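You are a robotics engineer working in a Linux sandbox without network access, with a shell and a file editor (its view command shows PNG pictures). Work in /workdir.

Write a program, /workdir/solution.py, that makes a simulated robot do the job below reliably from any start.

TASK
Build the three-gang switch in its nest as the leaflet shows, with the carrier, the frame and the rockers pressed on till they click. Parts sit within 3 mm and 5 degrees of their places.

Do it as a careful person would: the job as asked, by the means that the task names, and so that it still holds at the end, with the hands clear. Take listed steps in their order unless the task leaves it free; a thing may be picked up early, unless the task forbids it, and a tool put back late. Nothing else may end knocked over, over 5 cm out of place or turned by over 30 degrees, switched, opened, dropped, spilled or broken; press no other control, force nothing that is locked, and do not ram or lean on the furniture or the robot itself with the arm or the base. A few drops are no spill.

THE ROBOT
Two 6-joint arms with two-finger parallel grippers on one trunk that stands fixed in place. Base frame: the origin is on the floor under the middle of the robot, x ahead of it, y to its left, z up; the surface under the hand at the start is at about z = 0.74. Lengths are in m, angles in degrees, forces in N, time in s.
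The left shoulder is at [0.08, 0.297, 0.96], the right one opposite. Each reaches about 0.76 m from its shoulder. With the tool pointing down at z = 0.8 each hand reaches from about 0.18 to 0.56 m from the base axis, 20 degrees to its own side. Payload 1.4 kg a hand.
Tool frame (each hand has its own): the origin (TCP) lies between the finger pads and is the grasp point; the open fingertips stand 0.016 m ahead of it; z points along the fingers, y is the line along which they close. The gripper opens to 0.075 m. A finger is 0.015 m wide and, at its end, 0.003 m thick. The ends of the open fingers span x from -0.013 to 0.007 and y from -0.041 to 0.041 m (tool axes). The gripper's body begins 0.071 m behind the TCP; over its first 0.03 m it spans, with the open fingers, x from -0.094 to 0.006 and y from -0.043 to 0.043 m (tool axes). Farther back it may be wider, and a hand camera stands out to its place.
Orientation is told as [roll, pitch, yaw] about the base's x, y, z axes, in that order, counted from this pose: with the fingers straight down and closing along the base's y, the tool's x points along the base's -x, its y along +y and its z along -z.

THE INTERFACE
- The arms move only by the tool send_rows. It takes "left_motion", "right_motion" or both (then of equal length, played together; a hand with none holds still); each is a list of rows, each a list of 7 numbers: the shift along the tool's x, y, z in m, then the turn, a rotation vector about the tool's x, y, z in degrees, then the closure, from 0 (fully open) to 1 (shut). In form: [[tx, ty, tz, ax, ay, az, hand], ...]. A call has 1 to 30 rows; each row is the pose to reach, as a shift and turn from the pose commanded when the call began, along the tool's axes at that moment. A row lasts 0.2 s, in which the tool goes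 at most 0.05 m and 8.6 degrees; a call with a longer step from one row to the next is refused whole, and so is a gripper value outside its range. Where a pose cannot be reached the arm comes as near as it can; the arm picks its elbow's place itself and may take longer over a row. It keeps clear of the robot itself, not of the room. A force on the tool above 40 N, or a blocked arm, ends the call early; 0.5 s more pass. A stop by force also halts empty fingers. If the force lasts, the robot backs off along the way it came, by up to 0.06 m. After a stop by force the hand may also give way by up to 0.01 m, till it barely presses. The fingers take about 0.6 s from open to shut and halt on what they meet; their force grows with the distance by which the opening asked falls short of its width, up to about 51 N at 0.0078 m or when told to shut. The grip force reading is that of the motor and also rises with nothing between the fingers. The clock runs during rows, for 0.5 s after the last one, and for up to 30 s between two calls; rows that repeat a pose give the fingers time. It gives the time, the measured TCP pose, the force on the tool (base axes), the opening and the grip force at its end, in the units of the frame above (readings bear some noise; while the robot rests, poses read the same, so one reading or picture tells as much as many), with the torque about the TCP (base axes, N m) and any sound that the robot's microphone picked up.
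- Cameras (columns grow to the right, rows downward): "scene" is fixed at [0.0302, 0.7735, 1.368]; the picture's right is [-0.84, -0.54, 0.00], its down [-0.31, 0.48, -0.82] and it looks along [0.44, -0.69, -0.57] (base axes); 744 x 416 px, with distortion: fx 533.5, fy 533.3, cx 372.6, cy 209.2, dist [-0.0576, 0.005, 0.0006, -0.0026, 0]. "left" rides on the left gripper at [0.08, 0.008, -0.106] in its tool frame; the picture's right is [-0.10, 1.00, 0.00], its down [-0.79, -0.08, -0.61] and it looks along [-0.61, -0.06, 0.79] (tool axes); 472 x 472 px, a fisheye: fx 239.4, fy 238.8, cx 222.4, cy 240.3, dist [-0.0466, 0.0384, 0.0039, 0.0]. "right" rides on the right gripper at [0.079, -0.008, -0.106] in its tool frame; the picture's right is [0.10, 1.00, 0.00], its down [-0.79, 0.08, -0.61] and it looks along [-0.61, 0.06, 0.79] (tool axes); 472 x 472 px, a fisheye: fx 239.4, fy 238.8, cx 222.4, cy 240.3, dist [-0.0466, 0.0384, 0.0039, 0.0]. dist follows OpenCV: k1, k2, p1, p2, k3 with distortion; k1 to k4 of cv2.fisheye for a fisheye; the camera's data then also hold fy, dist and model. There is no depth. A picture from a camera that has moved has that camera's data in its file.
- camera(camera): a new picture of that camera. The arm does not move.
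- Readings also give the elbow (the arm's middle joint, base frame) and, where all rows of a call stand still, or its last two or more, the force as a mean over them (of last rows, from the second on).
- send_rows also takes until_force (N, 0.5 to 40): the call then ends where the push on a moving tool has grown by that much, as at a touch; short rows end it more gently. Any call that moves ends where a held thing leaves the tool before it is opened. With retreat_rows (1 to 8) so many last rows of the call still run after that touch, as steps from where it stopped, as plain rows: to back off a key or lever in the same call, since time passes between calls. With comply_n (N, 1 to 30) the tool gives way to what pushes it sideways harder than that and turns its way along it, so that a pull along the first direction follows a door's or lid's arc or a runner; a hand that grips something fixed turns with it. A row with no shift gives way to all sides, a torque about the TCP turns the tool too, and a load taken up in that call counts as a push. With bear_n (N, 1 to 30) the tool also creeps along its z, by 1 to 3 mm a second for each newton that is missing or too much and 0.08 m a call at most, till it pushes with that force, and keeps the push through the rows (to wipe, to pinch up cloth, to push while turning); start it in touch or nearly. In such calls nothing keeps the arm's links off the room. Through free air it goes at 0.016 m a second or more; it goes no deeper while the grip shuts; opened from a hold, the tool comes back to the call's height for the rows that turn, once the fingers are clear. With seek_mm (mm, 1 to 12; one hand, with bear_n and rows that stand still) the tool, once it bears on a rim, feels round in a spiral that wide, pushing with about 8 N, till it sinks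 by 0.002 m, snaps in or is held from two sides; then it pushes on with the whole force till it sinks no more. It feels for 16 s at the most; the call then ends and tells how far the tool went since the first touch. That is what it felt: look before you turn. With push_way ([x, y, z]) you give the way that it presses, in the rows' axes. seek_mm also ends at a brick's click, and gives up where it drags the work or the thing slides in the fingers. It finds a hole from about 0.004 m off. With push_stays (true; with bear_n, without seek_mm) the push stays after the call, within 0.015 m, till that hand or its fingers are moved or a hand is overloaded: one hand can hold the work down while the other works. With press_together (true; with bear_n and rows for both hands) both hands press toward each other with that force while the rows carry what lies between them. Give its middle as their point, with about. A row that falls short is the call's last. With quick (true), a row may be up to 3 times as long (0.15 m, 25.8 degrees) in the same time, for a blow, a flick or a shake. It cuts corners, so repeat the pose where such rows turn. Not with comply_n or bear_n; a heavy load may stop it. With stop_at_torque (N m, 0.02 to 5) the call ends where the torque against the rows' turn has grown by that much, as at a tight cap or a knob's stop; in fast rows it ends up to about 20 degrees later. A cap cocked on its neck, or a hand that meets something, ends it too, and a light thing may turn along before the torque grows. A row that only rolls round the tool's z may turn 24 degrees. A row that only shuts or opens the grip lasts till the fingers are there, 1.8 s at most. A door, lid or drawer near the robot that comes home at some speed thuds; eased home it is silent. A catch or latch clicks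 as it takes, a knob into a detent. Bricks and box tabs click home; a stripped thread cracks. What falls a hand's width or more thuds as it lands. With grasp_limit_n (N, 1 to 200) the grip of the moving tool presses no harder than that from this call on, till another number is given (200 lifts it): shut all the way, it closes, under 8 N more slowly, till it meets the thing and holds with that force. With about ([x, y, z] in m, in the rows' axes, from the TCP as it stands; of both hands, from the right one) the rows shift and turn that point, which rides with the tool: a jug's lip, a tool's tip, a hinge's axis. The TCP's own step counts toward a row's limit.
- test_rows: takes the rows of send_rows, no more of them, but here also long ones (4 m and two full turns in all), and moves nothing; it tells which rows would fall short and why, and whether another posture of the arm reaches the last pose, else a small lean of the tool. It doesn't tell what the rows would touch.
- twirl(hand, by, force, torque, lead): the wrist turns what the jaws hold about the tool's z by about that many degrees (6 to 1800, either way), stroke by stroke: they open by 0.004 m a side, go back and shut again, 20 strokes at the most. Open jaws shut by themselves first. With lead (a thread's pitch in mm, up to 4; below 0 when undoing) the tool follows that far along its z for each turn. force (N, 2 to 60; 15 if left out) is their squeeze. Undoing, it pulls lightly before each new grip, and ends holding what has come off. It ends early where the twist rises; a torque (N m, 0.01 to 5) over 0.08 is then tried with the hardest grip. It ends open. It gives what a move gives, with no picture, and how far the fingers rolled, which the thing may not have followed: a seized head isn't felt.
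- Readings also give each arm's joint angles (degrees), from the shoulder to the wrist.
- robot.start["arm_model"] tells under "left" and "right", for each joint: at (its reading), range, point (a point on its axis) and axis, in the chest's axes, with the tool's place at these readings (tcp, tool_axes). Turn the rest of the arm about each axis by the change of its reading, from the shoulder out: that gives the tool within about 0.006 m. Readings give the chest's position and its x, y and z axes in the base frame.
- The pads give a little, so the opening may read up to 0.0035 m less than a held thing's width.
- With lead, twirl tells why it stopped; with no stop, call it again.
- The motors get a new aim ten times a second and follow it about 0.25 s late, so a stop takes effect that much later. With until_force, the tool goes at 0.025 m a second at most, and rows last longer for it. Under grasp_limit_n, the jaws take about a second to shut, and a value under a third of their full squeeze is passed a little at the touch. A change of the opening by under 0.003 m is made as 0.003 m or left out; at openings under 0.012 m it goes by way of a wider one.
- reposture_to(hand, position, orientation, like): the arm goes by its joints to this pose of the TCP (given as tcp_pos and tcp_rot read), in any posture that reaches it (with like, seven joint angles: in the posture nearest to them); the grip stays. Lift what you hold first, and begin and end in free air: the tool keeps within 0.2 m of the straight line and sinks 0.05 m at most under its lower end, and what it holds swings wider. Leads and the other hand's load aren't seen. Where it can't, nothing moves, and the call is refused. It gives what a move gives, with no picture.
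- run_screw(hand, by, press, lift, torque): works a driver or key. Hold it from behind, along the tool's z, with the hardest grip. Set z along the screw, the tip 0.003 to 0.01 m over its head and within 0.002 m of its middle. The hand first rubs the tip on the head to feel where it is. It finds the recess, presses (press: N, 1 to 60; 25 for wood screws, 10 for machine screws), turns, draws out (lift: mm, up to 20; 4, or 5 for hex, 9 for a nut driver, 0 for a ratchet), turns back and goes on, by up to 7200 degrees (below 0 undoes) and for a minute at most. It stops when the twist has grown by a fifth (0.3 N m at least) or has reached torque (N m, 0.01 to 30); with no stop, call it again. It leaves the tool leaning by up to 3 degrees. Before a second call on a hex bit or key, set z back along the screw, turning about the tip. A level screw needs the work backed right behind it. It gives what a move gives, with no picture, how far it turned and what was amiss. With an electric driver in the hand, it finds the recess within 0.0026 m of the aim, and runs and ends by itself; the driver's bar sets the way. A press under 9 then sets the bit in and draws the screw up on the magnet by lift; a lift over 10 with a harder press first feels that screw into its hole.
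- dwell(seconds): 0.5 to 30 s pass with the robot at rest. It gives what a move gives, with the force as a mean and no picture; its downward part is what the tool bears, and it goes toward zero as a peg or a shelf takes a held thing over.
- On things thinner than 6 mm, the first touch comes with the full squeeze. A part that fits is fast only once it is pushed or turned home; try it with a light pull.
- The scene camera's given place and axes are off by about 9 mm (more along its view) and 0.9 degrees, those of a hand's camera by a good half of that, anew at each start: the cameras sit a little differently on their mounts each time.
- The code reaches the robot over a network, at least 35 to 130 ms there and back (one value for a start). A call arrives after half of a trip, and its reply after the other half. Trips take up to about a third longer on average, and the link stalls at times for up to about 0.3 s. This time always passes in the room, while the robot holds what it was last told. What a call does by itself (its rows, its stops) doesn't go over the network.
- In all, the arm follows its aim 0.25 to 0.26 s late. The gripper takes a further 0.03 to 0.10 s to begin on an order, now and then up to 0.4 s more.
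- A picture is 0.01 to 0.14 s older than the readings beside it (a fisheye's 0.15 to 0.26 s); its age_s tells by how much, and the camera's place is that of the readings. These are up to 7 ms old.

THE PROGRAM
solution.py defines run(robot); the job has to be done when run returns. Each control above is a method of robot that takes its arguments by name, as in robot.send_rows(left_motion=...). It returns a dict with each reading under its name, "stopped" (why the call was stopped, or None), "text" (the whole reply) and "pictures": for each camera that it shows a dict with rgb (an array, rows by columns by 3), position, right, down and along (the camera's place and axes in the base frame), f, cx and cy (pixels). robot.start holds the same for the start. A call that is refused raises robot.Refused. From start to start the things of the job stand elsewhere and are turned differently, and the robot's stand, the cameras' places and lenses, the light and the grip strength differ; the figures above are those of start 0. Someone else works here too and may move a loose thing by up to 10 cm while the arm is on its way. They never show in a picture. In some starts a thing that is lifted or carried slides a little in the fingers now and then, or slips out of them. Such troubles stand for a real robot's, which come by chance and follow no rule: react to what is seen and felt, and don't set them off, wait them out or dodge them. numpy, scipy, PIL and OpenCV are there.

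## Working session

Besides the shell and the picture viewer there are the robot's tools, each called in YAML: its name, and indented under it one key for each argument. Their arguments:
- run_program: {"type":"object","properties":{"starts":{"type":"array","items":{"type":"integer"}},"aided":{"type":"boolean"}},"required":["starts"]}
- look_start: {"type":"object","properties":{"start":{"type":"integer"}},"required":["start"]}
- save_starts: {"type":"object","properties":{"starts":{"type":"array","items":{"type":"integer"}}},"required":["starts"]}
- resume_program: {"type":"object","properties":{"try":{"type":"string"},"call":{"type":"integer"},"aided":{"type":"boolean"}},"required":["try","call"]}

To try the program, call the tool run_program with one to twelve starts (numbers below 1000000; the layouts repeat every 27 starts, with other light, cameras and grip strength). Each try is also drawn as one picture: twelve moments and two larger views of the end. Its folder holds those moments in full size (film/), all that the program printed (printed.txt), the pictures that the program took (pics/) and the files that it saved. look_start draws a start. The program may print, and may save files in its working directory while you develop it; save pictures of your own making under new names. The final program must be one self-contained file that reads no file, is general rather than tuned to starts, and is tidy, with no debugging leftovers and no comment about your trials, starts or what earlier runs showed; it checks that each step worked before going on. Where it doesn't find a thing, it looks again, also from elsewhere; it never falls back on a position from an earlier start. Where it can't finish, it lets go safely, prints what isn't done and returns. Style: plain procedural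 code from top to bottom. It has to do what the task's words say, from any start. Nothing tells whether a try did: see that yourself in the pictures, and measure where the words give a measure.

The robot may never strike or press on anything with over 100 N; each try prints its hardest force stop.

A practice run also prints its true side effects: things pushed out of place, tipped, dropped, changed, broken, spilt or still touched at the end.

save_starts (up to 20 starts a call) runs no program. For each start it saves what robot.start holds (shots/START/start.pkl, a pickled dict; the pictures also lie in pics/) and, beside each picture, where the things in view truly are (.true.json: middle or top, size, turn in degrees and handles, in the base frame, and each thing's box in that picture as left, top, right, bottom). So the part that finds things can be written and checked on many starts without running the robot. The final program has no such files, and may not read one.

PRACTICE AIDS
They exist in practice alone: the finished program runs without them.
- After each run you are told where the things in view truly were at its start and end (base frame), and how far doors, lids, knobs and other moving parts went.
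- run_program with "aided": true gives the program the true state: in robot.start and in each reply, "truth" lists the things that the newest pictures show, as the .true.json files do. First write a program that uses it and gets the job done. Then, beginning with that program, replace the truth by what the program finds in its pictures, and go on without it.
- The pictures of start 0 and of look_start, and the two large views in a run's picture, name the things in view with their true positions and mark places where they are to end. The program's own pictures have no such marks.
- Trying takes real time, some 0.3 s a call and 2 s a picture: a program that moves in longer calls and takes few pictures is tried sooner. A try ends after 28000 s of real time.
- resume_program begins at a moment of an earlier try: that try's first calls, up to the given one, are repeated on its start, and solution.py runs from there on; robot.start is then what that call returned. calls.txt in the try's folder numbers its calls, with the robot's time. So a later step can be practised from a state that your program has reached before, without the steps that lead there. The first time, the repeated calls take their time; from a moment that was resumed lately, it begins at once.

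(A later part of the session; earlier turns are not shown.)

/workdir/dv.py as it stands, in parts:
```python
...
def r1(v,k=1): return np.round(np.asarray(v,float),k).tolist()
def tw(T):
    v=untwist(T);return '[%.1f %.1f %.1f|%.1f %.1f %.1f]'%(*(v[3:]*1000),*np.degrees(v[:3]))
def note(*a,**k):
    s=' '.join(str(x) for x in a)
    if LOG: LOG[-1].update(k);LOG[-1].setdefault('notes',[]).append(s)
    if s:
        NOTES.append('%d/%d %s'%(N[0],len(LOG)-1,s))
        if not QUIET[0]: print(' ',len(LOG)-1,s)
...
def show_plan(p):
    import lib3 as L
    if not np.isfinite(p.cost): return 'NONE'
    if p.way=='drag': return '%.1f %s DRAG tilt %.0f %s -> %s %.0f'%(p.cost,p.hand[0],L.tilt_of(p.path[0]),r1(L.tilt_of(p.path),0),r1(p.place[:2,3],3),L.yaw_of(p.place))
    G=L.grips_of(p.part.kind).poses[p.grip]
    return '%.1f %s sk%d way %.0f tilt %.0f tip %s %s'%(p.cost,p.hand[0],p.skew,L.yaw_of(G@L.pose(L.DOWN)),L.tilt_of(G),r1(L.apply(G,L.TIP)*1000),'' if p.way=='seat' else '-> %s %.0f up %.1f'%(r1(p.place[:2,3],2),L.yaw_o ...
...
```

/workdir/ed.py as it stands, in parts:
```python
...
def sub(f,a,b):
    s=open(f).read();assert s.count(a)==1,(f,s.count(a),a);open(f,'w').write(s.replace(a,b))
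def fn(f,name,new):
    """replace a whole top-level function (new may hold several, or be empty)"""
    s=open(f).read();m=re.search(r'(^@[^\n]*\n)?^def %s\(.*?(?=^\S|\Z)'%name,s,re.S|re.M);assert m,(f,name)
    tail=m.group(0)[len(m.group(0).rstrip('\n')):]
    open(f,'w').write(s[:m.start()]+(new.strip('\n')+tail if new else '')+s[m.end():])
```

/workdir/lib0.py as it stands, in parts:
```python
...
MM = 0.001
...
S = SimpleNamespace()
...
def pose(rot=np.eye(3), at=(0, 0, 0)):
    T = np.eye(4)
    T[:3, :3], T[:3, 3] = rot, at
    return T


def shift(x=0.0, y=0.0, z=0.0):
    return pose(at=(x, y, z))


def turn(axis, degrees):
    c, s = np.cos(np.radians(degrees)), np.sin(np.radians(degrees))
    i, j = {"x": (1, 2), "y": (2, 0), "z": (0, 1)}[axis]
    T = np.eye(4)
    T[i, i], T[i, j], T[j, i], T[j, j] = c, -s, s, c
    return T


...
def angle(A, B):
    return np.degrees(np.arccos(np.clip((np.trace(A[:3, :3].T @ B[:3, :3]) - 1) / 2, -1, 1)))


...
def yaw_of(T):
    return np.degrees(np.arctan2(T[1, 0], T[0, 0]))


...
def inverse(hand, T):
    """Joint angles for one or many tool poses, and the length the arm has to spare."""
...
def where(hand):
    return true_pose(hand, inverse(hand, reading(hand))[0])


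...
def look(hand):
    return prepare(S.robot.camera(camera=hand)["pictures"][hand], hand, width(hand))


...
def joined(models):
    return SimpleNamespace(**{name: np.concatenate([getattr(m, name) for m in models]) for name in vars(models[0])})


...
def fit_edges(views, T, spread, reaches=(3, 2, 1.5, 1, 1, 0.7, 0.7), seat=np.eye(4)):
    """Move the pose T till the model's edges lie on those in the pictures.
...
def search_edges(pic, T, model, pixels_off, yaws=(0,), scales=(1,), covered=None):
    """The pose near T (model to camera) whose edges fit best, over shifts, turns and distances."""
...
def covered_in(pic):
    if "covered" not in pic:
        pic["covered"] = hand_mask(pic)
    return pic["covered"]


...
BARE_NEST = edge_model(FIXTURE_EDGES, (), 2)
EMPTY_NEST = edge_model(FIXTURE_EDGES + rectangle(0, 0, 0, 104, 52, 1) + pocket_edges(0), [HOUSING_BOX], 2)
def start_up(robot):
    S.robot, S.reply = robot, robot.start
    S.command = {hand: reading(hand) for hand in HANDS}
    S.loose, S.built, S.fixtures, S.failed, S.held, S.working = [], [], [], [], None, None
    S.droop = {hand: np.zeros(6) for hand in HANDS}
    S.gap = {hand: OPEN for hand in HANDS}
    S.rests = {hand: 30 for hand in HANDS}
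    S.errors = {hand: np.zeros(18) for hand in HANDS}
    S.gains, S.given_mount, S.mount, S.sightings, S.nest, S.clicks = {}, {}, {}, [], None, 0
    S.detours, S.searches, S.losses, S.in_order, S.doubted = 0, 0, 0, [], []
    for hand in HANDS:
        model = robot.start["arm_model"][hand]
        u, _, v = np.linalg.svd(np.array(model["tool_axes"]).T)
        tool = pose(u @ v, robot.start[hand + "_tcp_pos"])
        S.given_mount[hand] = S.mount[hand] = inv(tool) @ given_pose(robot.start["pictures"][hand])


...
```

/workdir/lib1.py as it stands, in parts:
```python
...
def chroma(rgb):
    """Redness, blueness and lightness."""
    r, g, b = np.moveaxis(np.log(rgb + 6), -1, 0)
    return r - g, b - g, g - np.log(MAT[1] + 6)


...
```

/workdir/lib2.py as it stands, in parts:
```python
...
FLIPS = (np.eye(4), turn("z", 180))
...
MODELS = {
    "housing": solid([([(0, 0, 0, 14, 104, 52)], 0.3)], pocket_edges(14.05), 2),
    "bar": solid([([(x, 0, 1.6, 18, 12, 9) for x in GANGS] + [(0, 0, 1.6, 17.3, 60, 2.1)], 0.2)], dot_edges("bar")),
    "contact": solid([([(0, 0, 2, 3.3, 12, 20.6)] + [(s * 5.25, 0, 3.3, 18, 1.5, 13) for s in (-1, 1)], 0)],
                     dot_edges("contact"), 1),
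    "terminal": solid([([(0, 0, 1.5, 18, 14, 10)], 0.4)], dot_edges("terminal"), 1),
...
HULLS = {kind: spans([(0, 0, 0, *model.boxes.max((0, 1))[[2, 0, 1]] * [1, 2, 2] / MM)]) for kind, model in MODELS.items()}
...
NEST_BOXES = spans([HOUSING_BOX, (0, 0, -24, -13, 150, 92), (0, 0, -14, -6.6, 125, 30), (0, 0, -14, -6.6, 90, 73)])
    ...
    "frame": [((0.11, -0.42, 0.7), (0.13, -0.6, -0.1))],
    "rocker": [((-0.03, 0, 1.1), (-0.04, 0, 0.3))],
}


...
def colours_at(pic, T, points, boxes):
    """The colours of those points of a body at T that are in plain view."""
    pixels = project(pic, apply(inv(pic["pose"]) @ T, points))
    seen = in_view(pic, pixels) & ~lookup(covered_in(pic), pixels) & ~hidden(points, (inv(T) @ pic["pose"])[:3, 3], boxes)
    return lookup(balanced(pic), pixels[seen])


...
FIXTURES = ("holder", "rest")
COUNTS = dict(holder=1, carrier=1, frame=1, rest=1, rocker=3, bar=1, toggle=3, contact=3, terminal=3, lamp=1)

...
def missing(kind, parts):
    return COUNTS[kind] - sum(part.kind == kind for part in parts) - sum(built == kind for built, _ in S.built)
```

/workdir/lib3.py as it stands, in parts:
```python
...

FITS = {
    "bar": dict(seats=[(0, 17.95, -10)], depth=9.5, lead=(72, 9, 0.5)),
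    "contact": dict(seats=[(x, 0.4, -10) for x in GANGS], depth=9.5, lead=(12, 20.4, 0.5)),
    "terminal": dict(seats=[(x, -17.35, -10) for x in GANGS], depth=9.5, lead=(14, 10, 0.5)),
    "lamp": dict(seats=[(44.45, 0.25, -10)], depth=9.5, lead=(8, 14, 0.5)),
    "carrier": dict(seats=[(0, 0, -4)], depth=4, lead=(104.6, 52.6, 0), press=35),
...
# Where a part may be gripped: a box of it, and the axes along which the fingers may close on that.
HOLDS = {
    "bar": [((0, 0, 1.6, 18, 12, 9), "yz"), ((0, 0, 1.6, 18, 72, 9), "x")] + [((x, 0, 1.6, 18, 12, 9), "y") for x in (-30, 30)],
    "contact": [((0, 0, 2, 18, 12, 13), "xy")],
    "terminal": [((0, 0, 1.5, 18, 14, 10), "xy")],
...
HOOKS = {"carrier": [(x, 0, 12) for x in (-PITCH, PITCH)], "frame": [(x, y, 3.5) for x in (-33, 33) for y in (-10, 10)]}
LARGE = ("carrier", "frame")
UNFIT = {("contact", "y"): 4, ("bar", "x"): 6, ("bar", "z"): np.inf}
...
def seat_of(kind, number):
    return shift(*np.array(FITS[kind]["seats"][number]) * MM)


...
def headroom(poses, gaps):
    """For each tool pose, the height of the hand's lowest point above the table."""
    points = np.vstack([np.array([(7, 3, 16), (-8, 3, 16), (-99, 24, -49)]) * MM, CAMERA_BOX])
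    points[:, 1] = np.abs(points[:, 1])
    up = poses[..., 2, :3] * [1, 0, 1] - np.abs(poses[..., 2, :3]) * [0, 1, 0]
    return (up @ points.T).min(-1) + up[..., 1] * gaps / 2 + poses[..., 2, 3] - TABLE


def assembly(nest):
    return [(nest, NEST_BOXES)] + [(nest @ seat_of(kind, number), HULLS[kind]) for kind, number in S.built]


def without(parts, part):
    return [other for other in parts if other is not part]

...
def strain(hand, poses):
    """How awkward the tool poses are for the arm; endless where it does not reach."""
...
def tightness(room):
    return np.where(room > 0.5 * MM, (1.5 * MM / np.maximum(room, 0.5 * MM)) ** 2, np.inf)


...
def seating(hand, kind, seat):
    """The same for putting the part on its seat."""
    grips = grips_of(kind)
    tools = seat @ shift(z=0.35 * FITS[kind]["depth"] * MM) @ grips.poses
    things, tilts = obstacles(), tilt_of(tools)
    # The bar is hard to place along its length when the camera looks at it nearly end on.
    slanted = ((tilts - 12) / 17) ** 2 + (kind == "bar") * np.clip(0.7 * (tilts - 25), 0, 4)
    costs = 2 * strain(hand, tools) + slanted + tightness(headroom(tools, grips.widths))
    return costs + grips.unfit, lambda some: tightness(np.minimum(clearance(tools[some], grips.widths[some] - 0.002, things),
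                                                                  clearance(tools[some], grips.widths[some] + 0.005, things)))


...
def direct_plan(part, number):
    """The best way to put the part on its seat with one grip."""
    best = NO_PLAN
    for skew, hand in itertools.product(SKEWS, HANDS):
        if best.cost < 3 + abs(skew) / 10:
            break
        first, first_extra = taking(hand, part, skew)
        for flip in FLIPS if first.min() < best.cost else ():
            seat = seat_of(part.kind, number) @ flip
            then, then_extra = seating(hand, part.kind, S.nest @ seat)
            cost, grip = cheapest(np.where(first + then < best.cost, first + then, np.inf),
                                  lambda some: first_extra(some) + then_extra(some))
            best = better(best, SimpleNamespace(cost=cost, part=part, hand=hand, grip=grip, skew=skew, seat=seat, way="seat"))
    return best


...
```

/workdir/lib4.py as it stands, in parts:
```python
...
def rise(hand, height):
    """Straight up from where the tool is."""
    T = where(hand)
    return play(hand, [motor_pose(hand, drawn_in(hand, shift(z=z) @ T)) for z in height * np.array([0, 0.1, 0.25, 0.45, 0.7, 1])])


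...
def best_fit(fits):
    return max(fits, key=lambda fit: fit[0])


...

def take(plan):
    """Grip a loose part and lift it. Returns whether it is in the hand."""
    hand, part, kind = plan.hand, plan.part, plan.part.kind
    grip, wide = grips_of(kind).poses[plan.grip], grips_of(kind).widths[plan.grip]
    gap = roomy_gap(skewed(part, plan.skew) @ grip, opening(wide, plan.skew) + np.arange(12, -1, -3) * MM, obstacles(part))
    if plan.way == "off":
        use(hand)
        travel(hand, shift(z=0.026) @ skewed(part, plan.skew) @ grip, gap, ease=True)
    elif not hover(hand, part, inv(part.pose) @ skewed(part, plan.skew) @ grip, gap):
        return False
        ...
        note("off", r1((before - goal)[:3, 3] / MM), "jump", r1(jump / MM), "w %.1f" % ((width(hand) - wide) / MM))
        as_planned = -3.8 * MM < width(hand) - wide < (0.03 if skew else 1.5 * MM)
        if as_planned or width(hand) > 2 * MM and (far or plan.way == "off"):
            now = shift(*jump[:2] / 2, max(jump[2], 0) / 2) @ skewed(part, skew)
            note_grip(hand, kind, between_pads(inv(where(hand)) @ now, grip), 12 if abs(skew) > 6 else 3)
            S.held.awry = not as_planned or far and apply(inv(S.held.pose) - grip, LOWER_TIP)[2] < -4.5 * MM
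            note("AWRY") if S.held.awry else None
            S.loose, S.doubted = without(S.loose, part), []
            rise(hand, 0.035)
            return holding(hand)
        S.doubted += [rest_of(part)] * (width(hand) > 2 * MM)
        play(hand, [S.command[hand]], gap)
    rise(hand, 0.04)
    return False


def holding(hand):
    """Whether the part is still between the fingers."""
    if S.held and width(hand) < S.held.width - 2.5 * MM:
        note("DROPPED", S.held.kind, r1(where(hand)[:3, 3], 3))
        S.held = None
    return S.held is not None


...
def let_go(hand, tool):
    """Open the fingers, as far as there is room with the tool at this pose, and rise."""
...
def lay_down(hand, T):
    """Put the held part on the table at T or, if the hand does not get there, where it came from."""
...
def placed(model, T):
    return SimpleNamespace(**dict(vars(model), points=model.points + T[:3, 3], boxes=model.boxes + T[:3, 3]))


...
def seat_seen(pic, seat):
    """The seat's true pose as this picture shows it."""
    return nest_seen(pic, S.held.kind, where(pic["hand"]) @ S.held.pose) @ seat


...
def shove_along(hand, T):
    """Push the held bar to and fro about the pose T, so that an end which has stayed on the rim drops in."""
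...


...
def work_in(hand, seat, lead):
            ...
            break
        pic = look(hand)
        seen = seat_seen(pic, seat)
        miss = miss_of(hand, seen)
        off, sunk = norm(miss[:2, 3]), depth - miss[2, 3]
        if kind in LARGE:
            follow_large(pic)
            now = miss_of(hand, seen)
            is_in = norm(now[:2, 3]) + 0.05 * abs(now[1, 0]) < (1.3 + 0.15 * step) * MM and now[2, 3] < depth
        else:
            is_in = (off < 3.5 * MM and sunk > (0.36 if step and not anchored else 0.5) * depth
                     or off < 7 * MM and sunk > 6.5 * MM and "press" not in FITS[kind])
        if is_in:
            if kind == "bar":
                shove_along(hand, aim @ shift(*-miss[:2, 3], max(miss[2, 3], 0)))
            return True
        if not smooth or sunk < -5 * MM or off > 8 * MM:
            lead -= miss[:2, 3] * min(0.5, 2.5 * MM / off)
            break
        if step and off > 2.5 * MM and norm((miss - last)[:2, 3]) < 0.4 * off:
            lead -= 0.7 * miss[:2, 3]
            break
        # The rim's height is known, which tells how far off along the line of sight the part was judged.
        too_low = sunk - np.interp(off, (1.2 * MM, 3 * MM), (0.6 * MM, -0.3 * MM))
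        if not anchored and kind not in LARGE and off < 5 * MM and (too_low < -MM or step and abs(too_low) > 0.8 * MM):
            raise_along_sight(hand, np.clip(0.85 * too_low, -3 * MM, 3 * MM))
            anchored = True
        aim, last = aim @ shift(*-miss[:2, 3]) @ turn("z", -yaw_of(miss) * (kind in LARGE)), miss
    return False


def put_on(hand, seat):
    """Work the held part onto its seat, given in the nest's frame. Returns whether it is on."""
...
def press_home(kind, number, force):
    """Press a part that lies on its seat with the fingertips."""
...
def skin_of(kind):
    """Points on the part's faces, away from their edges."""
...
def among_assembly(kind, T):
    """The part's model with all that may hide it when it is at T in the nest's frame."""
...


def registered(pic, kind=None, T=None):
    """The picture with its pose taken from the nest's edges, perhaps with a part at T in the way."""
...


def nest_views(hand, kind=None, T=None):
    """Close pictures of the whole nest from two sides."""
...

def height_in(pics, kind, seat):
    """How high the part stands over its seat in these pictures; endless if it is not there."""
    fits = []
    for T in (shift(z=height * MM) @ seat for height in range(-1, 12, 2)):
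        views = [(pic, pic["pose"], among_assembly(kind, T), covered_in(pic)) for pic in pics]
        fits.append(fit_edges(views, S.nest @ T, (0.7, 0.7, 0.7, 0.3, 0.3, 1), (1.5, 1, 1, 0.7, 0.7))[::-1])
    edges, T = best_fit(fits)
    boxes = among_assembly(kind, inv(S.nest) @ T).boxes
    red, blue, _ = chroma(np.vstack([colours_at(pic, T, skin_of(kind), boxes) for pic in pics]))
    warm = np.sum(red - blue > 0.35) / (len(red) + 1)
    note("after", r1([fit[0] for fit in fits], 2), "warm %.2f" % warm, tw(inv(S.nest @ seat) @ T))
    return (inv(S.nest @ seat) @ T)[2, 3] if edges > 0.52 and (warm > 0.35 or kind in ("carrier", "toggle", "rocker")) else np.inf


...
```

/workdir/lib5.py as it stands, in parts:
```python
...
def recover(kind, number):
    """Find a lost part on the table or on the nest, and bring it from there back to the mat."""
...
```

```bash
cd /workdir; cat lib5.py; cat t66.py; cat full_dev.py; cat dv.py; cat ex6.py | head -60; cat build.py
```

```text
from lib4 import *

# ---------------------------------------------------------------- the job


def search():
    """Look over the whole table again, each time from other places."""
    pics, S.searches = [], S.searches + 1
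    for hand in HANDS:
        use(hand)
        pics += overview(hand, (0, 0.045, -0.045)[S.searches % 3] * SIDE[hand])
    survey(pics)
    note("SURVEY", [(kind, missing(kind, S.loose + S.fixtures)) for kind in COUNTS if missing(kind, S.loose + S.fixtures)])


def next_plan(kind, number):
    """A plan for a part of this kind that the hand which is to take it has just seen."""
    for part in [part for part in S.loose if part.kind == kind]:
        hand = hand_for(part.pose[:3, 3])
        for _ in HANDS:
            if not still_there(hand, part):
                S.loose = without(S.loose, part)
                return NO_PLAN
            plan = staging_plan(part, number, "off") if part.leans else plan_for(part, number)
            if np.isinf(plan.cost) or plan.hand == hand:
                break
            hand = plan.hand
        if np.isfinite(plan.cost):
            return plan
    return NO_PLAN


def set_aside(hand):
    """Lay the held part on a free place, or else where it came from."""
    cost, place = place_for(S.held, np.eye(4), [(hand, inv(S.held.pose), S.held.width)])
    lay_down(hand, place if np.isfinite(cost) else S.held.taken_from)


def note_failure(plan):
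    S.failed.append((plan.hand, plan.part.kind, grips_of(plan.part.kind).poses[plan.grip]))


def recover(kind, number):
    """Find a lost part on the table or on the nest, and bring it from there back to the mat."""
    part, S.losses = astray(kind), S.losses + 1
    if part.score < (0.55, 0.8, np.inf)[S.losses % 3]:
        search()
    if missing(kind, S.loose) and part.score > 0.55:
        plan = staging_plan(part, number, "off")
        note("PLAN", kind, number, show_plan(plan))
        if np.isinf(plan.cost):
            return
        if take(plan):
            lay_down(plan.hand, plan.place)
        else:
            note_failure(plan)


def make_fast(kind, number, clicks):
    """Check a part that has left the hand on its seat, and press it home if it needs that. Returns whether it is home."""
    for force in (32, 44, 0) if "press" in FITS[kind] else (8, 0):
        height, views = height_over_seat(kind, number)
        note("RESULT", kind, number, "%.1f" % (height / MM), S.clicks - clicks)
        if "press" not in FITS[kind]:
            home = height < 2 * MM
        elif S.clicks > clicks:
            home = height < 0.9 * MM or np.isinf(height) or not force
        else:
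            home = height < 0.6 * MM and not force
        if home:
            S.in_order = views
        if home or not force or np.isinf(height):
            return home
        press_home(kind, number, force)


def build_in(kind, number):
    """Bring a part of this kind onto its seat. Returns whether it sits there."""
    S.failed, S.doubted, S.detours, S.losses = [], [], 0, 0
    for _ in range(14):
        for _ in range(3):
            if missing(kind, S.loose):
                recover(kind, number)
        plan, clicks = next_plan(kind, number), S.clicks
        note("PLAN", kind, number, show_plan(plan))
        if np.isinf(plan.cost):
            continue
        S.detours += plan.way != "seat"
        if plan.way == "drag":
            drag(plan)
        elif not take(plan):
            note_failure(plan)
        elif plan.way != "seat":
            lay_down(plan.hand, plan.place)
        else:
            checkpoint(f"held {kind}{number}")
            if not S.held.awry and put_on(plan.hand, plan.seat):
                let_go(plan.hand, S.nest @ plan.seat @ inv(S.held.pose))
            if holding(plan.hand):
                set_aside(plan.hand)
            elif make_fast(kind, number, clicks):
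                return True
            note_failure(plan)
    return False


def press_again():
    """If a catch was heard to let go, press the parts that click till it has taken again."""
    catches = [(kind, number) for kind, number in S.built if "press" in FITS[kind]]
    for kind, number in reversed(catches):
        if S.clicks < len(catches) and (kind != "carrier" or len(catches) == 1):
            press_home(kind, number, 32)


def build():
    for kind in FITS:
        for number in (0, 2, 1)[:COUNTS[kind]]:
            if (kind, number) not in S.built:
                if not build_in(kind, number):
                    return
                S.built.append((kind, number))
                press_again()
                checkpoint(f"done {kind}{number}")


def run(robot):
    start_up(robot)
    pics = get_ready()
    if pics:
        survey(pics, untouched=True)
        pics.clear()
        S.in_order = nest_views(HANDS[0])
        checkpoint("ready")
        build()
    for hand in HANDS:
        park(hand, OPEN)
    left = [f"{kind} {number + 1}" for kind in FITS for number in range(COUNTS[kind]) if (kind, number) not in S.built]
    print("Not built in: " + ", ".join(left) if left else "The switch is built.")
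import dv,time
from lib5 import *
from sh import *
def housing_in(pics):
    seat=shift(z=-14*MM);model=MODELS['housing'];views=[(pic,pic['pose'],model,covered_in(pic)) for pic in pics]
    guesses=[S.nest@seat]+[pic['pose']@search_edges(pic,inv(pic['pose'])@S.nest@shift(z=5*MM)@seat,model,50,range(-30,31,5),(1,),covered_in(pic)) for pic in pics]
    out=[]
    for T in guesses:
        T,sc=fit_edges(views,T,(8,8,4,5,5,6),(4,4,3,3,2,2,1.5,1,1,.7));out.append((sc,T))
        print('   %.2f'%sc,tw(inv(S.nest@seat)@T))
    return best_fit(out)
ims=[]
for run in('069_start601','069_start628','069_start415'):
    L=dv.load(run);S.built=[]
    idx=[k for k,l in enumerate(L) if l['tag']=='nest_views']
    for a in idx[::2][-3:]:
        pics=[dv.prep(L[k]) for k in(a,a+1)];t=time.time()
        reg=[]
        for pic in pics:
            nest,sc=fit_nest(pic,inv(pic['pose'])@S.nest,BARE_NEST,12);print(run,a,'bare %.2f'%sc,tw(inv(S.nest)@pic['pose']@nest))
            reg.append(dict(pic,pose=S.nest@inv(nest)))
        sc,T=housing_in(reg);print('  t %.1f'%(time.time()-t))
        c=np.vstack([colours_at(p,T,skin_of('housing'),MODELS['housing'].boxes) for p in reg]);print('  chroma',[r1(np.percentile(x,[20,50,80]),2) for x in chroma(c)])
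        if run=='069_start601':
            for p in reg: p['part']=('housing',T);p.pop('nest',None);ims.append(zoom(p,(80,370,30,320),1.7))
mont(ims,3)
import sys;sys.path.insert(0,'/workdir')
import dv,lib5
def run(robot):
  try:
    dv.QUIET[0]=True
    lib5.run(dv.begin(robot))
  finally: dv.dump()
"""development harness: call counting, picture log, notes, checkpoints"""
import builtins,pickle,sys,copy,numpy as np
import lib0
from lib0 import S,untwist
TRUTH=[None];LOG=[];CHECK={};N=[0];QUIET=[False];NOTES=[]
def r1(v,k=1): return np.round(np.asarray(v,float),k).tolist()
def tw(T):
    v=untwist(T);return '[%.1f %.1f %.1f|%.1f %.1f %.1f]'%(*(v[3:]*1000),*np.degrees(v[:3]))
def note(*a,**k):
    s=' '.join(str(x) for x in a)
    if LOG: LOG[-1].update(k);LOG[-1].setdefault('notes',[]).append(s)
    if s:
        NOTES.append('%d/%d %s'%(N[0],len(LOG)-1,s))
        if not QUIET[0]: print(' ',len(LOG)-1,s)
def sound(): return ' '.join(l for l in S.reply['text'].split('\n') if 'sound' in l.lower() or 'hear' in l.lower() or 'click' in l.lower())+(' STOP '+str(S.reply['stopped']) if S.reply['stopped'] else '')
def force_of(h): return r1(S.reply[h+'_ft_force'],0)
def show_plan(p):
    import lib3 as L
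    if not np.isfinite(p.cost): return 'NONE'
    if p.way=='drag': return '%.1f %s DRAG tilt %.0f %s -> %s %.0f'%(p.cost,p.hand[0],L.tilt_of(p.path[0]),r1(L.tilt_of(p.path),0),r1(p.place[:2,3],3),L.yaw_of(p.place))
    G=L.grips_of(p.part.kind).poses[p.grip]
    return '%.1f %s sk%d way %.0f tilt %.0f tip %s %s'%(p.cost,p.hand[0],p.skew,L.yaw_of(G@L.pose(L.DOWN)),L.tilt_of(G),r1(L.apply(G,L.TIP)*1000),'' if p.way=='seat' else '-> %s %.0f up %.1f'%(r1(p.place[:2,3],2),L.yaw_of(p.place),p.place[2,2]))
for f in(note,tw,r1,sound,force_of,show_plan): setattr(builtins,f.__name__,f)
class Counted:
    def __init__(s,robot): s.r=robot;s.start=robot.start;s.Refused=robot.Refused
    def __getattr__(s,name):
        def call(**k):
            out=getattr(s.r,name)(**k);N[0]+=1
            if name=='camera': TRUTH[0]=out.get('truth')
            if name=='send_rows':
                x=[l for l in out['text'].split('\n') if any(w in l.lower() for w in('sound','hear','click','short','reach','stopped','left the','slip'))]
                if x: note('REPLY',' '.join(x)[:260])
                if out['stopped']:
                    h=[a for a in k if a.endswith('_motion')][0][:-7];T=lib0.reading(h,out)
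                    note('AT',r1(T[:3,3],3),'force',out[h+'_ft_force'],'spare %.1f'%(lib0.inverse(h,T)[1]*1000),'rows',len(k[h+'_motion']),sys._getframe(2).f_code.co_name)
            return out
        return call
_prepare=lib0.prepare
def logged(pic,hand,gap):
    p=_prepare(pic,hand,gap);f=sys._getframe(2)
    LOG.append(dict({a:b for a,b in p.items() if a not in('dx','dy')},truth=TRUTH[0],tag=f.f_code.co_name,built=list(S.built),call=N[0]));return p
def state():
    d={k:v for k,v in vars(S).items() if k not in('robot','survey','places','room')}
    d['in_order']=[{a:b for a,b in p.items() if a not in('dx','dy','balanced','covered')} for p in d.get('in_order',[])]
    d['reply']={k:v for k,v in S.reply.items() if k!='pictures'};return copy.deepcopy(d)
def checkpoint(name):
    CHECK[name]=(N[0],state());NOTES.append('== %s call %d t %.0f'%(name,N[0],S.reply['time_s']))
    if not QUIET[0]: print(NOTES[-1])
builtins.checkpoint=checkpoint
RESTS=[]
def begin(robot):
    lib0.prepare=logged;return Counted(robot)
def resume(robot,d,name=None):
    D=pickle.load(open(f'/workdir/runs/{d}/log.pkl','rb'));S.robot=begin(robot)
    if name is None:
        vars(S).update(dict(loose=[],built=[],fixtures=[],failed=[],droop=dict(left=np.zeros(6),right=np.zeros(6)),held=None,working=None,clicks=0,upset=set(),rests=dict(left=30,right=30)),**D['state']);S.reply=D.get('reply') or D['start'];N[0]=70
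    else: N[0],st=D['check'][name];vars(S).update({'detours':0,'searches':0,'doubted':[],**st})
    if 'room' in D: S.places,S.room=D['room']
def dump():
    pickle.dump(dict(log=LOG,rests=RESTS,state=state(),check=CHECK,room=(getattr(S,'places',None),getattr(S,'room',None))),open('log.pkl','wb'));open('notes.txt','w').write('\n'.join(NOTES)+'\n')
def load(d):
    import glob
    D=pickle.load(open(glob.glob(f'/workdir/runs/{d}*/log.pkl')[0],'rb'));vars(S).update(dict(loose=[],built=[],fixtures=[],failed=[],droop=dict(left=np.zeros(6),right=np.zeros(6)),held=None,working=None,clicks=0,upset=set(),rests=dict(left=30,right=30)),**D['state']);load.D=D;S.detours=0;S.doubted=[]
    if 'room' in D: S.places,S.room=D['room']
    return D['log']
def prep(l): return dict(_prepare(l,l['hand'],l['gap']))
def bgr(p): return np.ascontiguousarray(p['rgb'][...,::-1])
"""repeated bar insertions with deliberate aiming errors"""
import sys;sys.path.insert(0,'/workdir')
import dv,lib5,lib4,lib3
from lib5 import *
def truth():
    t=[t for t in dv.TRUTH[0] if 'bar' in t['name']]
    return '%s t%s y%.0f'%(r1((np.array(t[0]['centre'])-SEAT[0])*1000,0),t[0].get('tilt'),abs(t[0]['yaw'])-90) if t else '?'
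SEAT=[None]
def toe_in(hand, seat):
    grip, rim = inv(S.held.pose), seat @ shift(z=9 * MM)
    away = np.sign((seat @ grip)[:3, 2] @ seat[:3, 0])

    def stage(rows, beyond, z, pitch, down, pull=0.0, side=0.0):
        T = rim @ shift(away * beyond * MM, 0, z * MM) @ turn("y", -away * pitch) @ turn("x", -3 * side) @ shift(z=-0.5 * MM)
        return rows, T @ grip, seat[:3, :3] @ [-away * pull, 2.2 * side, -down], rim[:3, 3]

    stages = [stage(0, 5, 7.5, 4, 0), stage(4, 5, 2.5, 4, 0), stage(2, 5, 0, 4, 2)]
    move(hand, stages[0][1])
    for k in range(20):
        values = [np.interp(k, (0, 6, 13, 19), row) for row in ((5, 5, -2, -1), (0, -1, -2.5, -3), (4, 4, 3, -1), (2, 2.5, 3, 4), (0, 0, 2.5, 2))]
        stages.append(stage(1, *values, min(1, (k + 1) / 2, (20 - k) / 6) * np.sin(k * np.pi / 3)))
    return stroke(hand, stages + [stage(4, 0, -8.5, 0, 4)])
def run(robot):
  try:
    dv.QUIET[0]=True
    def build():
        dice=np.random.default_rng(int(robot.start['left_tcp_pos'][0]*1e4))
        for cycle in range(4):
            S.failed,S.detours=[],9
            for k in range(4):
                if missing('bar',S.loose): search()
                plan=next_plan('bar',0)
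                if np.isinf(plan.cost): continue
                if take(plan):
                    if plan.way=='seat': break
                    lay_down(plan.hand,plan.place)
            else: print('no take');return
            hand,seat=plan.hand,plan.seat
            print(show_plan(plan))
            for trial in range(3):
                travel(hand,shift(z=0.0225)@S.nest@seat@inv(S.held.pose),ease=True)
                if not holding(hand): break
                pic=look(hand);follow(pic);seen=seat_seen(pic,seat)
                if SEAT[0] is None: SEAT[0]=np.r_[np.round(S.nest[:2,3]+[0.002,0],2)+[0.016,0],0.763]
                if not pic['shows_nest']: print('nest not seen')
                away=np.sign((seen@inv(S.held.pose))[:3,2]@seen[:3,0])
                bias=np.array([dice.choice([-3,0,3]),dice.choice([-1,0,1])])*(trial>0)
                ok=toe_in(hand,seen@shift(*bias*MM*[away,1]));pic=look(hand)
                print(' ',len(dv.LOG)-1,'bias',bias,'away y%+.0f'%(away*seen[1,0]),truth(),tw(miss_of(hand,seat_seen(pic,seat))),'' if ok else 'STOP')
                T=where(hand);stroke(hand,[(0,T,NONE,T[:3,3]),(3,T,NONE,T[:3,3]),(12,shift(z=0.016)@T,NONE,T[:3,3])],1.0)
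            if holding(hand): set_aside(hand)
            pics=nest_views(hand)
            sc=[fit_nest(p,inv(p['pose'])@S.nest,edge_model(HOUSING_EDGES,[HOUSING_BOX],2))[1] for p in pics]
            if min(sc)<0.5: print('housing moved?',r1(sc,2));return
    lib5.build=build
    lib5.run(dv.begin(robot))
  finally: dv.dump()
"""concatenate lib0..lib5 into final.py without dev lines"""
import re,ast,sys
src=''
for k in range(6):
    s=open(f'lib{k}.py').read()
    s=re.sub(r'^from lib\d import \*\n','',s,flags=re.M)
    s=s.replace('from scipy.spatial import ConvexHull\n','') if k else s
    src+=('\n\n' if k else '')+s.strip('\n')+'\n'
src=src.replace('from scipy.spatial.transform','from scipy.spatial import ConvexHull\nfrom scipy.spatial.transform',1)
src=''.join(l for l in src.splitlines(True) if not re.match(r'\s*(note|checkpoint)\(',l) and not l.rstrip().endswith('# dev'))
src=re.sub(r'\n{4,}','\n\n\n',src)
src=open('top.txt').read()+src
open('final.py','w').write(src)
tree=ast.parse(src)
# unused names
names=[n.id for n in ast.walk(tree) if isinstance(n,ast.Name) and isinstance(n.ctx,ast.Load)]
for n in tree.body:
    for t in ([n.name] if isinstance(n,ast.FunctionDef) else [x.id for x in ast.walk(n) if isinstance(x,ast.Name) and isinstance(x.ctx,ast.Store)] if isinstance(n,ast.Assign) else []):
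        if t not in names and t not in('run','_'): print('unused',t)
import builtins
defined={n.name for n in ast.walk(tree) if isinstance(n,ast.FunctionDef)}|{x.id for x in ast.walk(tree) if isinstance(x,ast.Name) and isinstance(x.ctx,ast.Store)}|{a.arg for a in ast.walk(tree) if isinstance(a,ast.arg)}|{(a.asname or a.name) for a in ast.walk(tree) if isinstance(a,ast.alias)}|set(dir(builtins))
print('undefined',set(names)-defined)
for f in tree.body:
    if isinstance(f,ast.FunctionDef):
        st={x.id for x in ast.walk(f) if isinstance(x,ast.Name) and isinstance(x.ctx,ast.Store)}|{a.arg for a in f.args.args}
        ld={x.id for x in ast.walk(f) if isinstance(x,ast.Name) and isinstance(x.ctx,ast.Load)}|{x.target.id for x in ast.walk(f) if isinstance(x,ast.AugAssign) and isinstance(x.target,ast.Name)}
        if st-ld-{'_'}: print('unused in',f.name,st-ld-{'_'})
print(len(src.splitlines()),'lines; longest',max(map(len,src.splitlines())))
```

```bash
cd /workdir; cp bak/final_065.py solution.py; cat ed.py; cat ex5.py | head -70; cat sh.py; cat top.txt
```

```text
import re
def sub(f,a,b):
    s=open(f).read();assert s.count(a)==1,(f,s.count(a),a);open(f,'w').write(s.replace(a,b))
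def fn(f,name,new):
    """replace a whole top-level function (new may hold several, or be empty)"""
    s=open(f).read();m=re.search(r'(^@[^\n]*\n)?^def %s\(.*?(?=^\S|\Z)'%name,s,re.S|re.M);assert m,(f,name)
    tail=m.group(0)[len(m.group(0).rstrip('\n')):]
    open(f,'w').write(s[:m.start()]+(new.strip('\n')+tail if new else '')+s[m.end():])
import sys;sys.path.insert(0,'/workdir')
import dv,lib5
from lib5 import *
RUN='061_start415'
def truth():
    t=[t for t in dv.TRUTH[0] if 'bar' in t['name']];return '%s/%s'%(t[0]['centre'],t[0].get('tilt')) if t else '?'
def shove(hand,seat):
    tool,at,way=seat@shift(z=4.5*MM)@inv(S.held.pose),seat[:3,3],seat[:3,0]
    st=[(3,shift(*way*3*MM*s)@tool,3*s*way+3*DOWNWARD,at) for s in (0,1,1,-1,-1,0.6,-0.6,0)]
    stroke(hand,st+[(4,shift(z=-3.5*MM)@tool,4*DOWNWARD,at)])
def run(robot):
  try:
    dv.resume(robot,RUN,'held bar0');dv.QUIET[0]=True;hand=S.working
    seat=seat_of('bar',0)
    seat=min((seat@f for f in FLIPS),key=lambda s:strain(hand,S.nest@s@inv(S.held.pose)))
    for bias in (3,-3,4,-4,2,-2,5,-5,0,3,-3):
        travel(hand,shift(z=0.0225)@S.nest@seat@inv(S.held.pose),ease=True)
        pic=look(hand);aim=shift(*S.nest[:3,0]*bias*MM)@seat_seen(pic,seat)
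        feel_in(hand,aim,False);pic=look(hand);a=truth();m=tw(miss_of(hand,seat_seen(pic,seat)))
        shove(hand,aim);pic=look(hand);print(bias,a,m,'->',truth(),tw(miss_of(hand,seat_seen(pic,seat))),force_of(hand))
        rise(hand,0.02)
        if not holding(hand): break
  finally: dv.dump()
from dv import *
from lib4 import *
from mont import mont
def draw(im,l,m,T,box,sc,col):
    T=inv(l['pose'])@T;eye=inv(T)[:3,3]
    pts=outline(m,eye)[0][~hidden(m.points,eye,m.boxes)]
    for u,v in project(l,apply(T,pts)): cv2.circle(im,(int(((u-box[0]+.5)*sc-.5)*8),int(((v-box[2]+.5)*sc-.5)*8)),5,col,-1,cv2.LINE_AA,3)
def zoom(l,box,sc,over=True):
    x0,x1,y0,y1=box
    im=cv2.resize(bgr(l)[y0:y1,x0:x1],None,fx=sc,fy=sc,interpolation=cv2.INTER_CUBIC if sc>1 else cv2.INTER_AREA);im=(255*(im/255.)**.75).astype(np.uint8)
    if over and 'nest' in l: S.built=l['built'];draw(im,l,nest_model(),l['nest'],box,sc,(255,255,0))
    if over and 'part' in l: draw(im,l,MODELS[l['part'][0]],l['part'][1],box,sc,(255,0,255))
    return im
if __name__=='__main__':
    # run idx [box] [cols] [overlay] [width]
    a=sys.argv[1:]+[None]*4;L=load(a[0]);idx=eval(a[1]);box=eval(a[2]) if a[2] and a[2]!='-' else (120,330,120,320);cols=int(a[3] or 4)
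    mont([zoom(L[k],box,int(a[5] or 1600)/cols/(box[1]-box[0]),a[4]!='0') for k in idx],cols,labels=[f"{k} {L[k]['tag']}" for k in idx])
"""Builds the three-gang switch in its nest.

The hand cameras and arms are first calibrated on the fingers and on the nest, and the table is surveyed. Each part is
then gripped, landed on the rim of its seat, worked in under a light push, pressed till it clicks where it has a catch,
and checked by sight. A part that is lost, toppled or out of reach is looked for and laid ready anew.
"""
```

```bash
cd /workdir; cat > /tmp/e.py <<'EOF'
from ed import *
sub('lib0.py','S.detours, S.searches, S.losses, S.in_order, S.doubted = 0, 0, 0, [], []','S.detours, S.searches, S.losses, S.in_order, S.doubted, S.housed = 0, 0, 0, [], [], True')
sub('lib2.py','''    "rocker": [((-0.03, 0, 1.1), (-0.04, 0, 0.3))],
''','''    "rocker": [((-0.03, 0, 1.1), (-0.04, 0, 0.3))],
    "housing": [((-0.06, 0.06, 0.3), (-0.06, 0.06, -0.7))],
''')
sub('lib2.py','terminal=3, lamp=1)','terminal=3, lamp=1, housing=0)')
sub('lib3.py','''FITS = {
''','''FITS = {
    "housing": dict(seats=[(0, 0, -14)], depth=7.4, lead=(104, 52, 0)),
''')
sub('lib3.py','''HOLDS = {
''','''HOLDS = {
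    "housing": [((0, 0, 0, 14, 104, 52), "y")],
''')
sub('lib3.py','LARGE = ("carrier", "frame")','LARGE = ("housing", "carrier", "frame")')
fn('lib3.py','assembly','''
def assembly(nest):
    if not S.housed:
        return [(nest, NEST_BOXES[1:])]
    return [(nest, NEST_BOXES)] + [(nest @ seat_of(kind, number), HULLS[kind]) for kind, number in S.built]
''')
sub('lib3.py','''    slanted = ((tilts - 12) / 17) ** 2 + (kind == "bar") * np.clip(0.7 * (tilts - 25), 0, 4)
    costs = 2 * strain(hand, tools) + slanted + tightness(headroom(tools, grips.widths))
''','''    slanted = ((tilts - 12) / 17) ** 2 + (kind == "bar") * np.clip(0.7 * (np.abs(tilts) - 25), 0, 4)
    stretched = np.maximum(0, 14 * MM - inverse(hand, tools)[1]) / (3 * MM)
    costs = 2 * strain(hand, tools) + slanted + stretched + tightness(headroom(tools, grips.widths))
''')
sub('lib3.py','for flip in FLIPS if first.min() < best.cost else ():','for flip in FLIPS[:1 + (part.kind != "housing")] if first.min() < best.cost else ():')
sub('lib4.py','''def take(plan):
    """Grip a loose part and lift it. Returns whether it is in the hand."""''','''def take(plan, lift=0.035):
    """Grip a loose part and lift it. Returns whether it is in the hand."""''')
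sub('lib4.py','''            rise(hand, 0.035)
            return holding(hand)''','''            rise(hand, lift)
            return holding(hand)''')
fn('lib4.py','nest_model','''
def with_parts(model, T=np.eye(4)):
    """The model together with the parts that are built in; T is the nest's pose in its frame."""
    return joined([model] + [placed(MODELS[kind], T @ seat_of(kind, number)) for kind, number in S.built])


def nest_model():
    return with_parts(EMPTY_NEST) if S.housed else BARE_NEST
''')
sub('lib4.py','''            is_in = norm(now[:2, 3]) + 0.05 * abs(now[1, 0]) < (1.3 + 0.15 * step) * MM and now[2, 3] < depth
''','''            is_in = norm(now[:2, 3]) + 0.05 * abs(now[1, 0]) < (1.3 + 0.15 * step) * MM and now[2, 3] < min(depth, 4 * MM)
''')
sub('lib4.py','''        if is_in:
            if kind == "bar":
                shove_along(hand, aim @ shift(*-miss[:2, 3], max(miss[2, 3], 0)))
            return True
''','''        if kind == "bar" and off < 7 * MM and sunk > 2 * MM:
            shove_along(hand, aim @ shift(*-miss[:2, 3], max(miss[2, 3], 0)))
        if is_in:
            return True
''')
sub('lib4.py','''        if not holding(hand):
            break
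        pic = look(hand)
        seen = seat_seen(pic, seat)''','''        if not holding(hand):
            return False
        pic = look(hand)
        seen = seat_seen(pic, seat)''')
sub('lib4.py','''        aim, last = aim @ shift(*-miss[:2, 3]) @ turn("z", -yaw_of(miss) * (kind in LARGE)), miss
    return False
''','''        aim, last = aim @ shift(*-miss[:2, 3]) @ turn("z", -yaw_of(miss) * (kind in LARGE)), miss
    # A bar that is wedged in its pocket would lift the housing out of the nest, so it is left there.
    return kind == "bar" and off < 8 * MM and sunk > 3 * MM
''')
fn('lib4.py','height_in','''
def pose_in(pics, kind, seat):
    """The part's pose in the frame of its seat as these pictures show it; None if it is not there."""
    guesses, fits = [shift(z=height * MM) for height in range(-1, 12, 2)], []
    if kind == "bar":
        guesses += [shift(z=0.63 * abs(pitch) * MM) @ turn("y", pitch) for pitch in (-7.5, -5, -2.5, 2.5, 5, 7.5)]
    for T in (seat @ guess for guess in guesses):
        views = [(pic, pic["pose"], among_assembly(kind, T), covered_in(pic)) for pic in pics]
        fits.append(fit_edges(views, S.nest @ T, (0.7, 0.7, 0.7, 0.3, 0.3, 1), (1.5, 1, 1, 0.7, 0.7))[::-1])
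    edges, T = best_fit(fits)
    boxes = among_assembly(kind, inv(S.nest) @ T).boxes
    red, blue, _ = chroma(np.vstack([colours_at(pic, T, skin_of(kind), boxes) for pic in pics]))
    warm = np.sum(red - blue > 0.35) / (len(red) + 1)
    note("after", r1([fit[0] for fit in fits], 2), "warm %.2f" % warm, tw(inv(S.nest @ seat) @ T), part=(kind, T))
    return inv(S.nest @ seat) @ T if edges > 0.52 and (warm > 0.35 or kind in ("carrier", "toggle", "rocker")) else None
''')
fn('lib4.py','height_over_seat','''
def pose_on_seat(kind, number):
    """Look at the seat from three sides to tell how the part stands on it. Also returns the nest's views."""
    seat = seat_of(kind, number)
    near = registered(look(S.working), kind, S.nest @ seat)
    views = nest_views(S.working, kind, S.nest @ seat)
    return pose_in([pic for pic in [near] + views if pic["shows_nest"]] or views, kind, seat), views


def shove_home(plan, miss):
    """Grip the bar again where it stands, at the pose miss in its seat's frame, and work it down."""
    seat = seat_of("bar", 0)
    part = SimpleNamespace(kind="bar", pose=S.nest @ seat @ miss @ inv(seat) @ plan.seat)
    if take(SimpleNamespace(**dict(vars(plan), part=part, skew=0, way="off")), 0):
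        shove_along(plan.hand, pose((S.nest @ plan.seat)[:3, :3], (where(plan.hand) @ S.held.pose)[:3, 3]))
        let_go(plan.hand, S.nest @ plan.seat @ inv(S.held.pose))


def housing_seen(hand):
    """The housing's pose on or near the nest, and the share of its edges found."""
    seat, pics = seat_of("housing", 0), nest_views(hand)
    model = with_parts(MODELS["housing"], inv(seat))
    guesses = [pic["pose"] @ search_edges(pic, inv(pic["pose"]) @ S.nest @ shift(z=5 * MM) @ seat, model, 50, range(-30, 31, 5),
                                          covered=covered_in(pic)) for pic in pics]
    views = [(pic, pic["pose"], model, covered_in(pic)) for pic in pics]
    fits = [fit_edges(views, T, (8, 8, 4, 5, 5, 6), (4, 4, 3, 3, 2, 2, 1.5, 1, 1, 0.7)) for T in [S.nest @ seat] + guesses]
    note("HOUSING", [("%.2f" % score, tw(inv(S.nest @ seat) @ T)) for T, score in fits], part=("housing", max(fits, key=lambda fit: fit[1])[0]))
    return max(fits, key=lambda fit: fit[1])
''')
fn('lib5.py','make_fast','''
def make_fast(plan, number, clicks):
    """Check a part that has left the hand on its seat, and press it home if it needs that. Returns whether it is home."""
    kind = plan.part.kind
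    for force in (32, 44, 0) if "press" in FITS[kind] else (8, 8, 0) if kind == "bar" else (8, 0):
        miss, views = pose_on_seat(kind, number)
        height = np.inf if miss is None else miss[2, 3]
        note("RESULT", kind, number, "%.1f" % (height / MM), S.clicks - clicks)
        if "press" not in FITS[kind]:
            home = height < 2 * MM
        elif S.clicks > clicks:
            home = height < 0.9 * MM or miss is None or not force
        else:
            home = height < 0.6 * MM and not force
        if home:
            S.in_order = views
        if home or not force or miss is None:
            return home
        if kind == "bar":
            shove_home(plan, miss)
        else:
            press_home(kind, number, force)


def put_back_housing():
    """The housing lies loose in the nest, and a part that is pulled out may take it along: look at it and set it right."""
    S.housed = False
    for _ in range(4):
        T, score = housing_seen(S.working)
        miss = inv(S.nest @ seat_of("housing", 0)) @ T
        if score < 0.5 or norm(miss[:3, 3]) < 2.5 * MM and angle(miss, np.eye(4)) < 2.5:
            break
        plan = direct_plan(SimpleNamespace(kind="housing", pose=T), 0)
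        note("PLAN housing", show_plan(plan))
        if np.isfinite(plan.cost) and take(SimpleNamespace(**dict(vars(plan), way="off"))):
            if put_on(plan.hand, plan.seat):
                let_go(plan.hand, S.nest @ plan.seat @ inv(S.held.pose))
            elif holding(plan.hand):
                lay_down(plan.hand, S.nest @ plan.seat)
    S.loose, S.housed = [part for part in S.loose if part.kind != "housing"], True
''')
sub('lib5.py','''        for _ in range(3):
            if missing(kind, S.loose):
                recover(kind, number)
''','''        for tried in range(4):
            if S.failed and ("carrier", 0) not in S.built:
                put_back_housing()
            if tried == 3 or not missing(kind, S.loose):
                break
            recover(kind, number)
''')
sub('lib5.py','elif make_fast(kind, number, clicks):','elif make_fast(plan, number, clicks):')
sub('dv.py',"vars(S).update({'detours':0,'searches':0,'doubted':[],**st})","vars(S).update({'detours':0,'searches':0,'doubted':[],'housed':True,**st})")
sub('dv.py',"load.D=D;S.detours=0;S.doubted=[]","load.D=D;S.detours=0;S.doubted=[];S.housed=True")
EOF
python /tmp/e.py && python build.py; grep -n "height_in\|height_over_seat" *.py | grep -v "^t[0-9]\|^lib4_old"
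```

```text
undefined set()
2369 lines; longest 138
e1.py:72:fn('lib4.py','height_over_seat','''
e1.py:88:def height_in(pics, kind, seat):
e1.py:102:def height_over_seat(kind, number):
e1.py:109:        height = height_in(pics, kind, seat)
e1.py:114:sub('lib5.py','''            note("before press %.1f" % (height_over_seat(look(hand), kind, number) / MM))
e1.py:115:''','''            note("before press %.1f" % (height_over_seat(kind, number) / MM))
e1.py:117:sub('lib5.py','height_over_seat(look(S.working), kind, number)','height_over_seat(kind, number)')
e2.py:31:fn('lib4.py','height_in','''
e2.py:32:def height_in(pics, kind, seat):
solution.py:2041:def height_in(pics, kind, seat):
solution.py:2054:def height_over_seat(kind, number):
solution.py:2059:    return height_in([pic for pic in [near] + views if pic["shows_nest"]] or views, kind, seat), views
solution.py:2232:        height, views = height_over_seat(kind, number)
```

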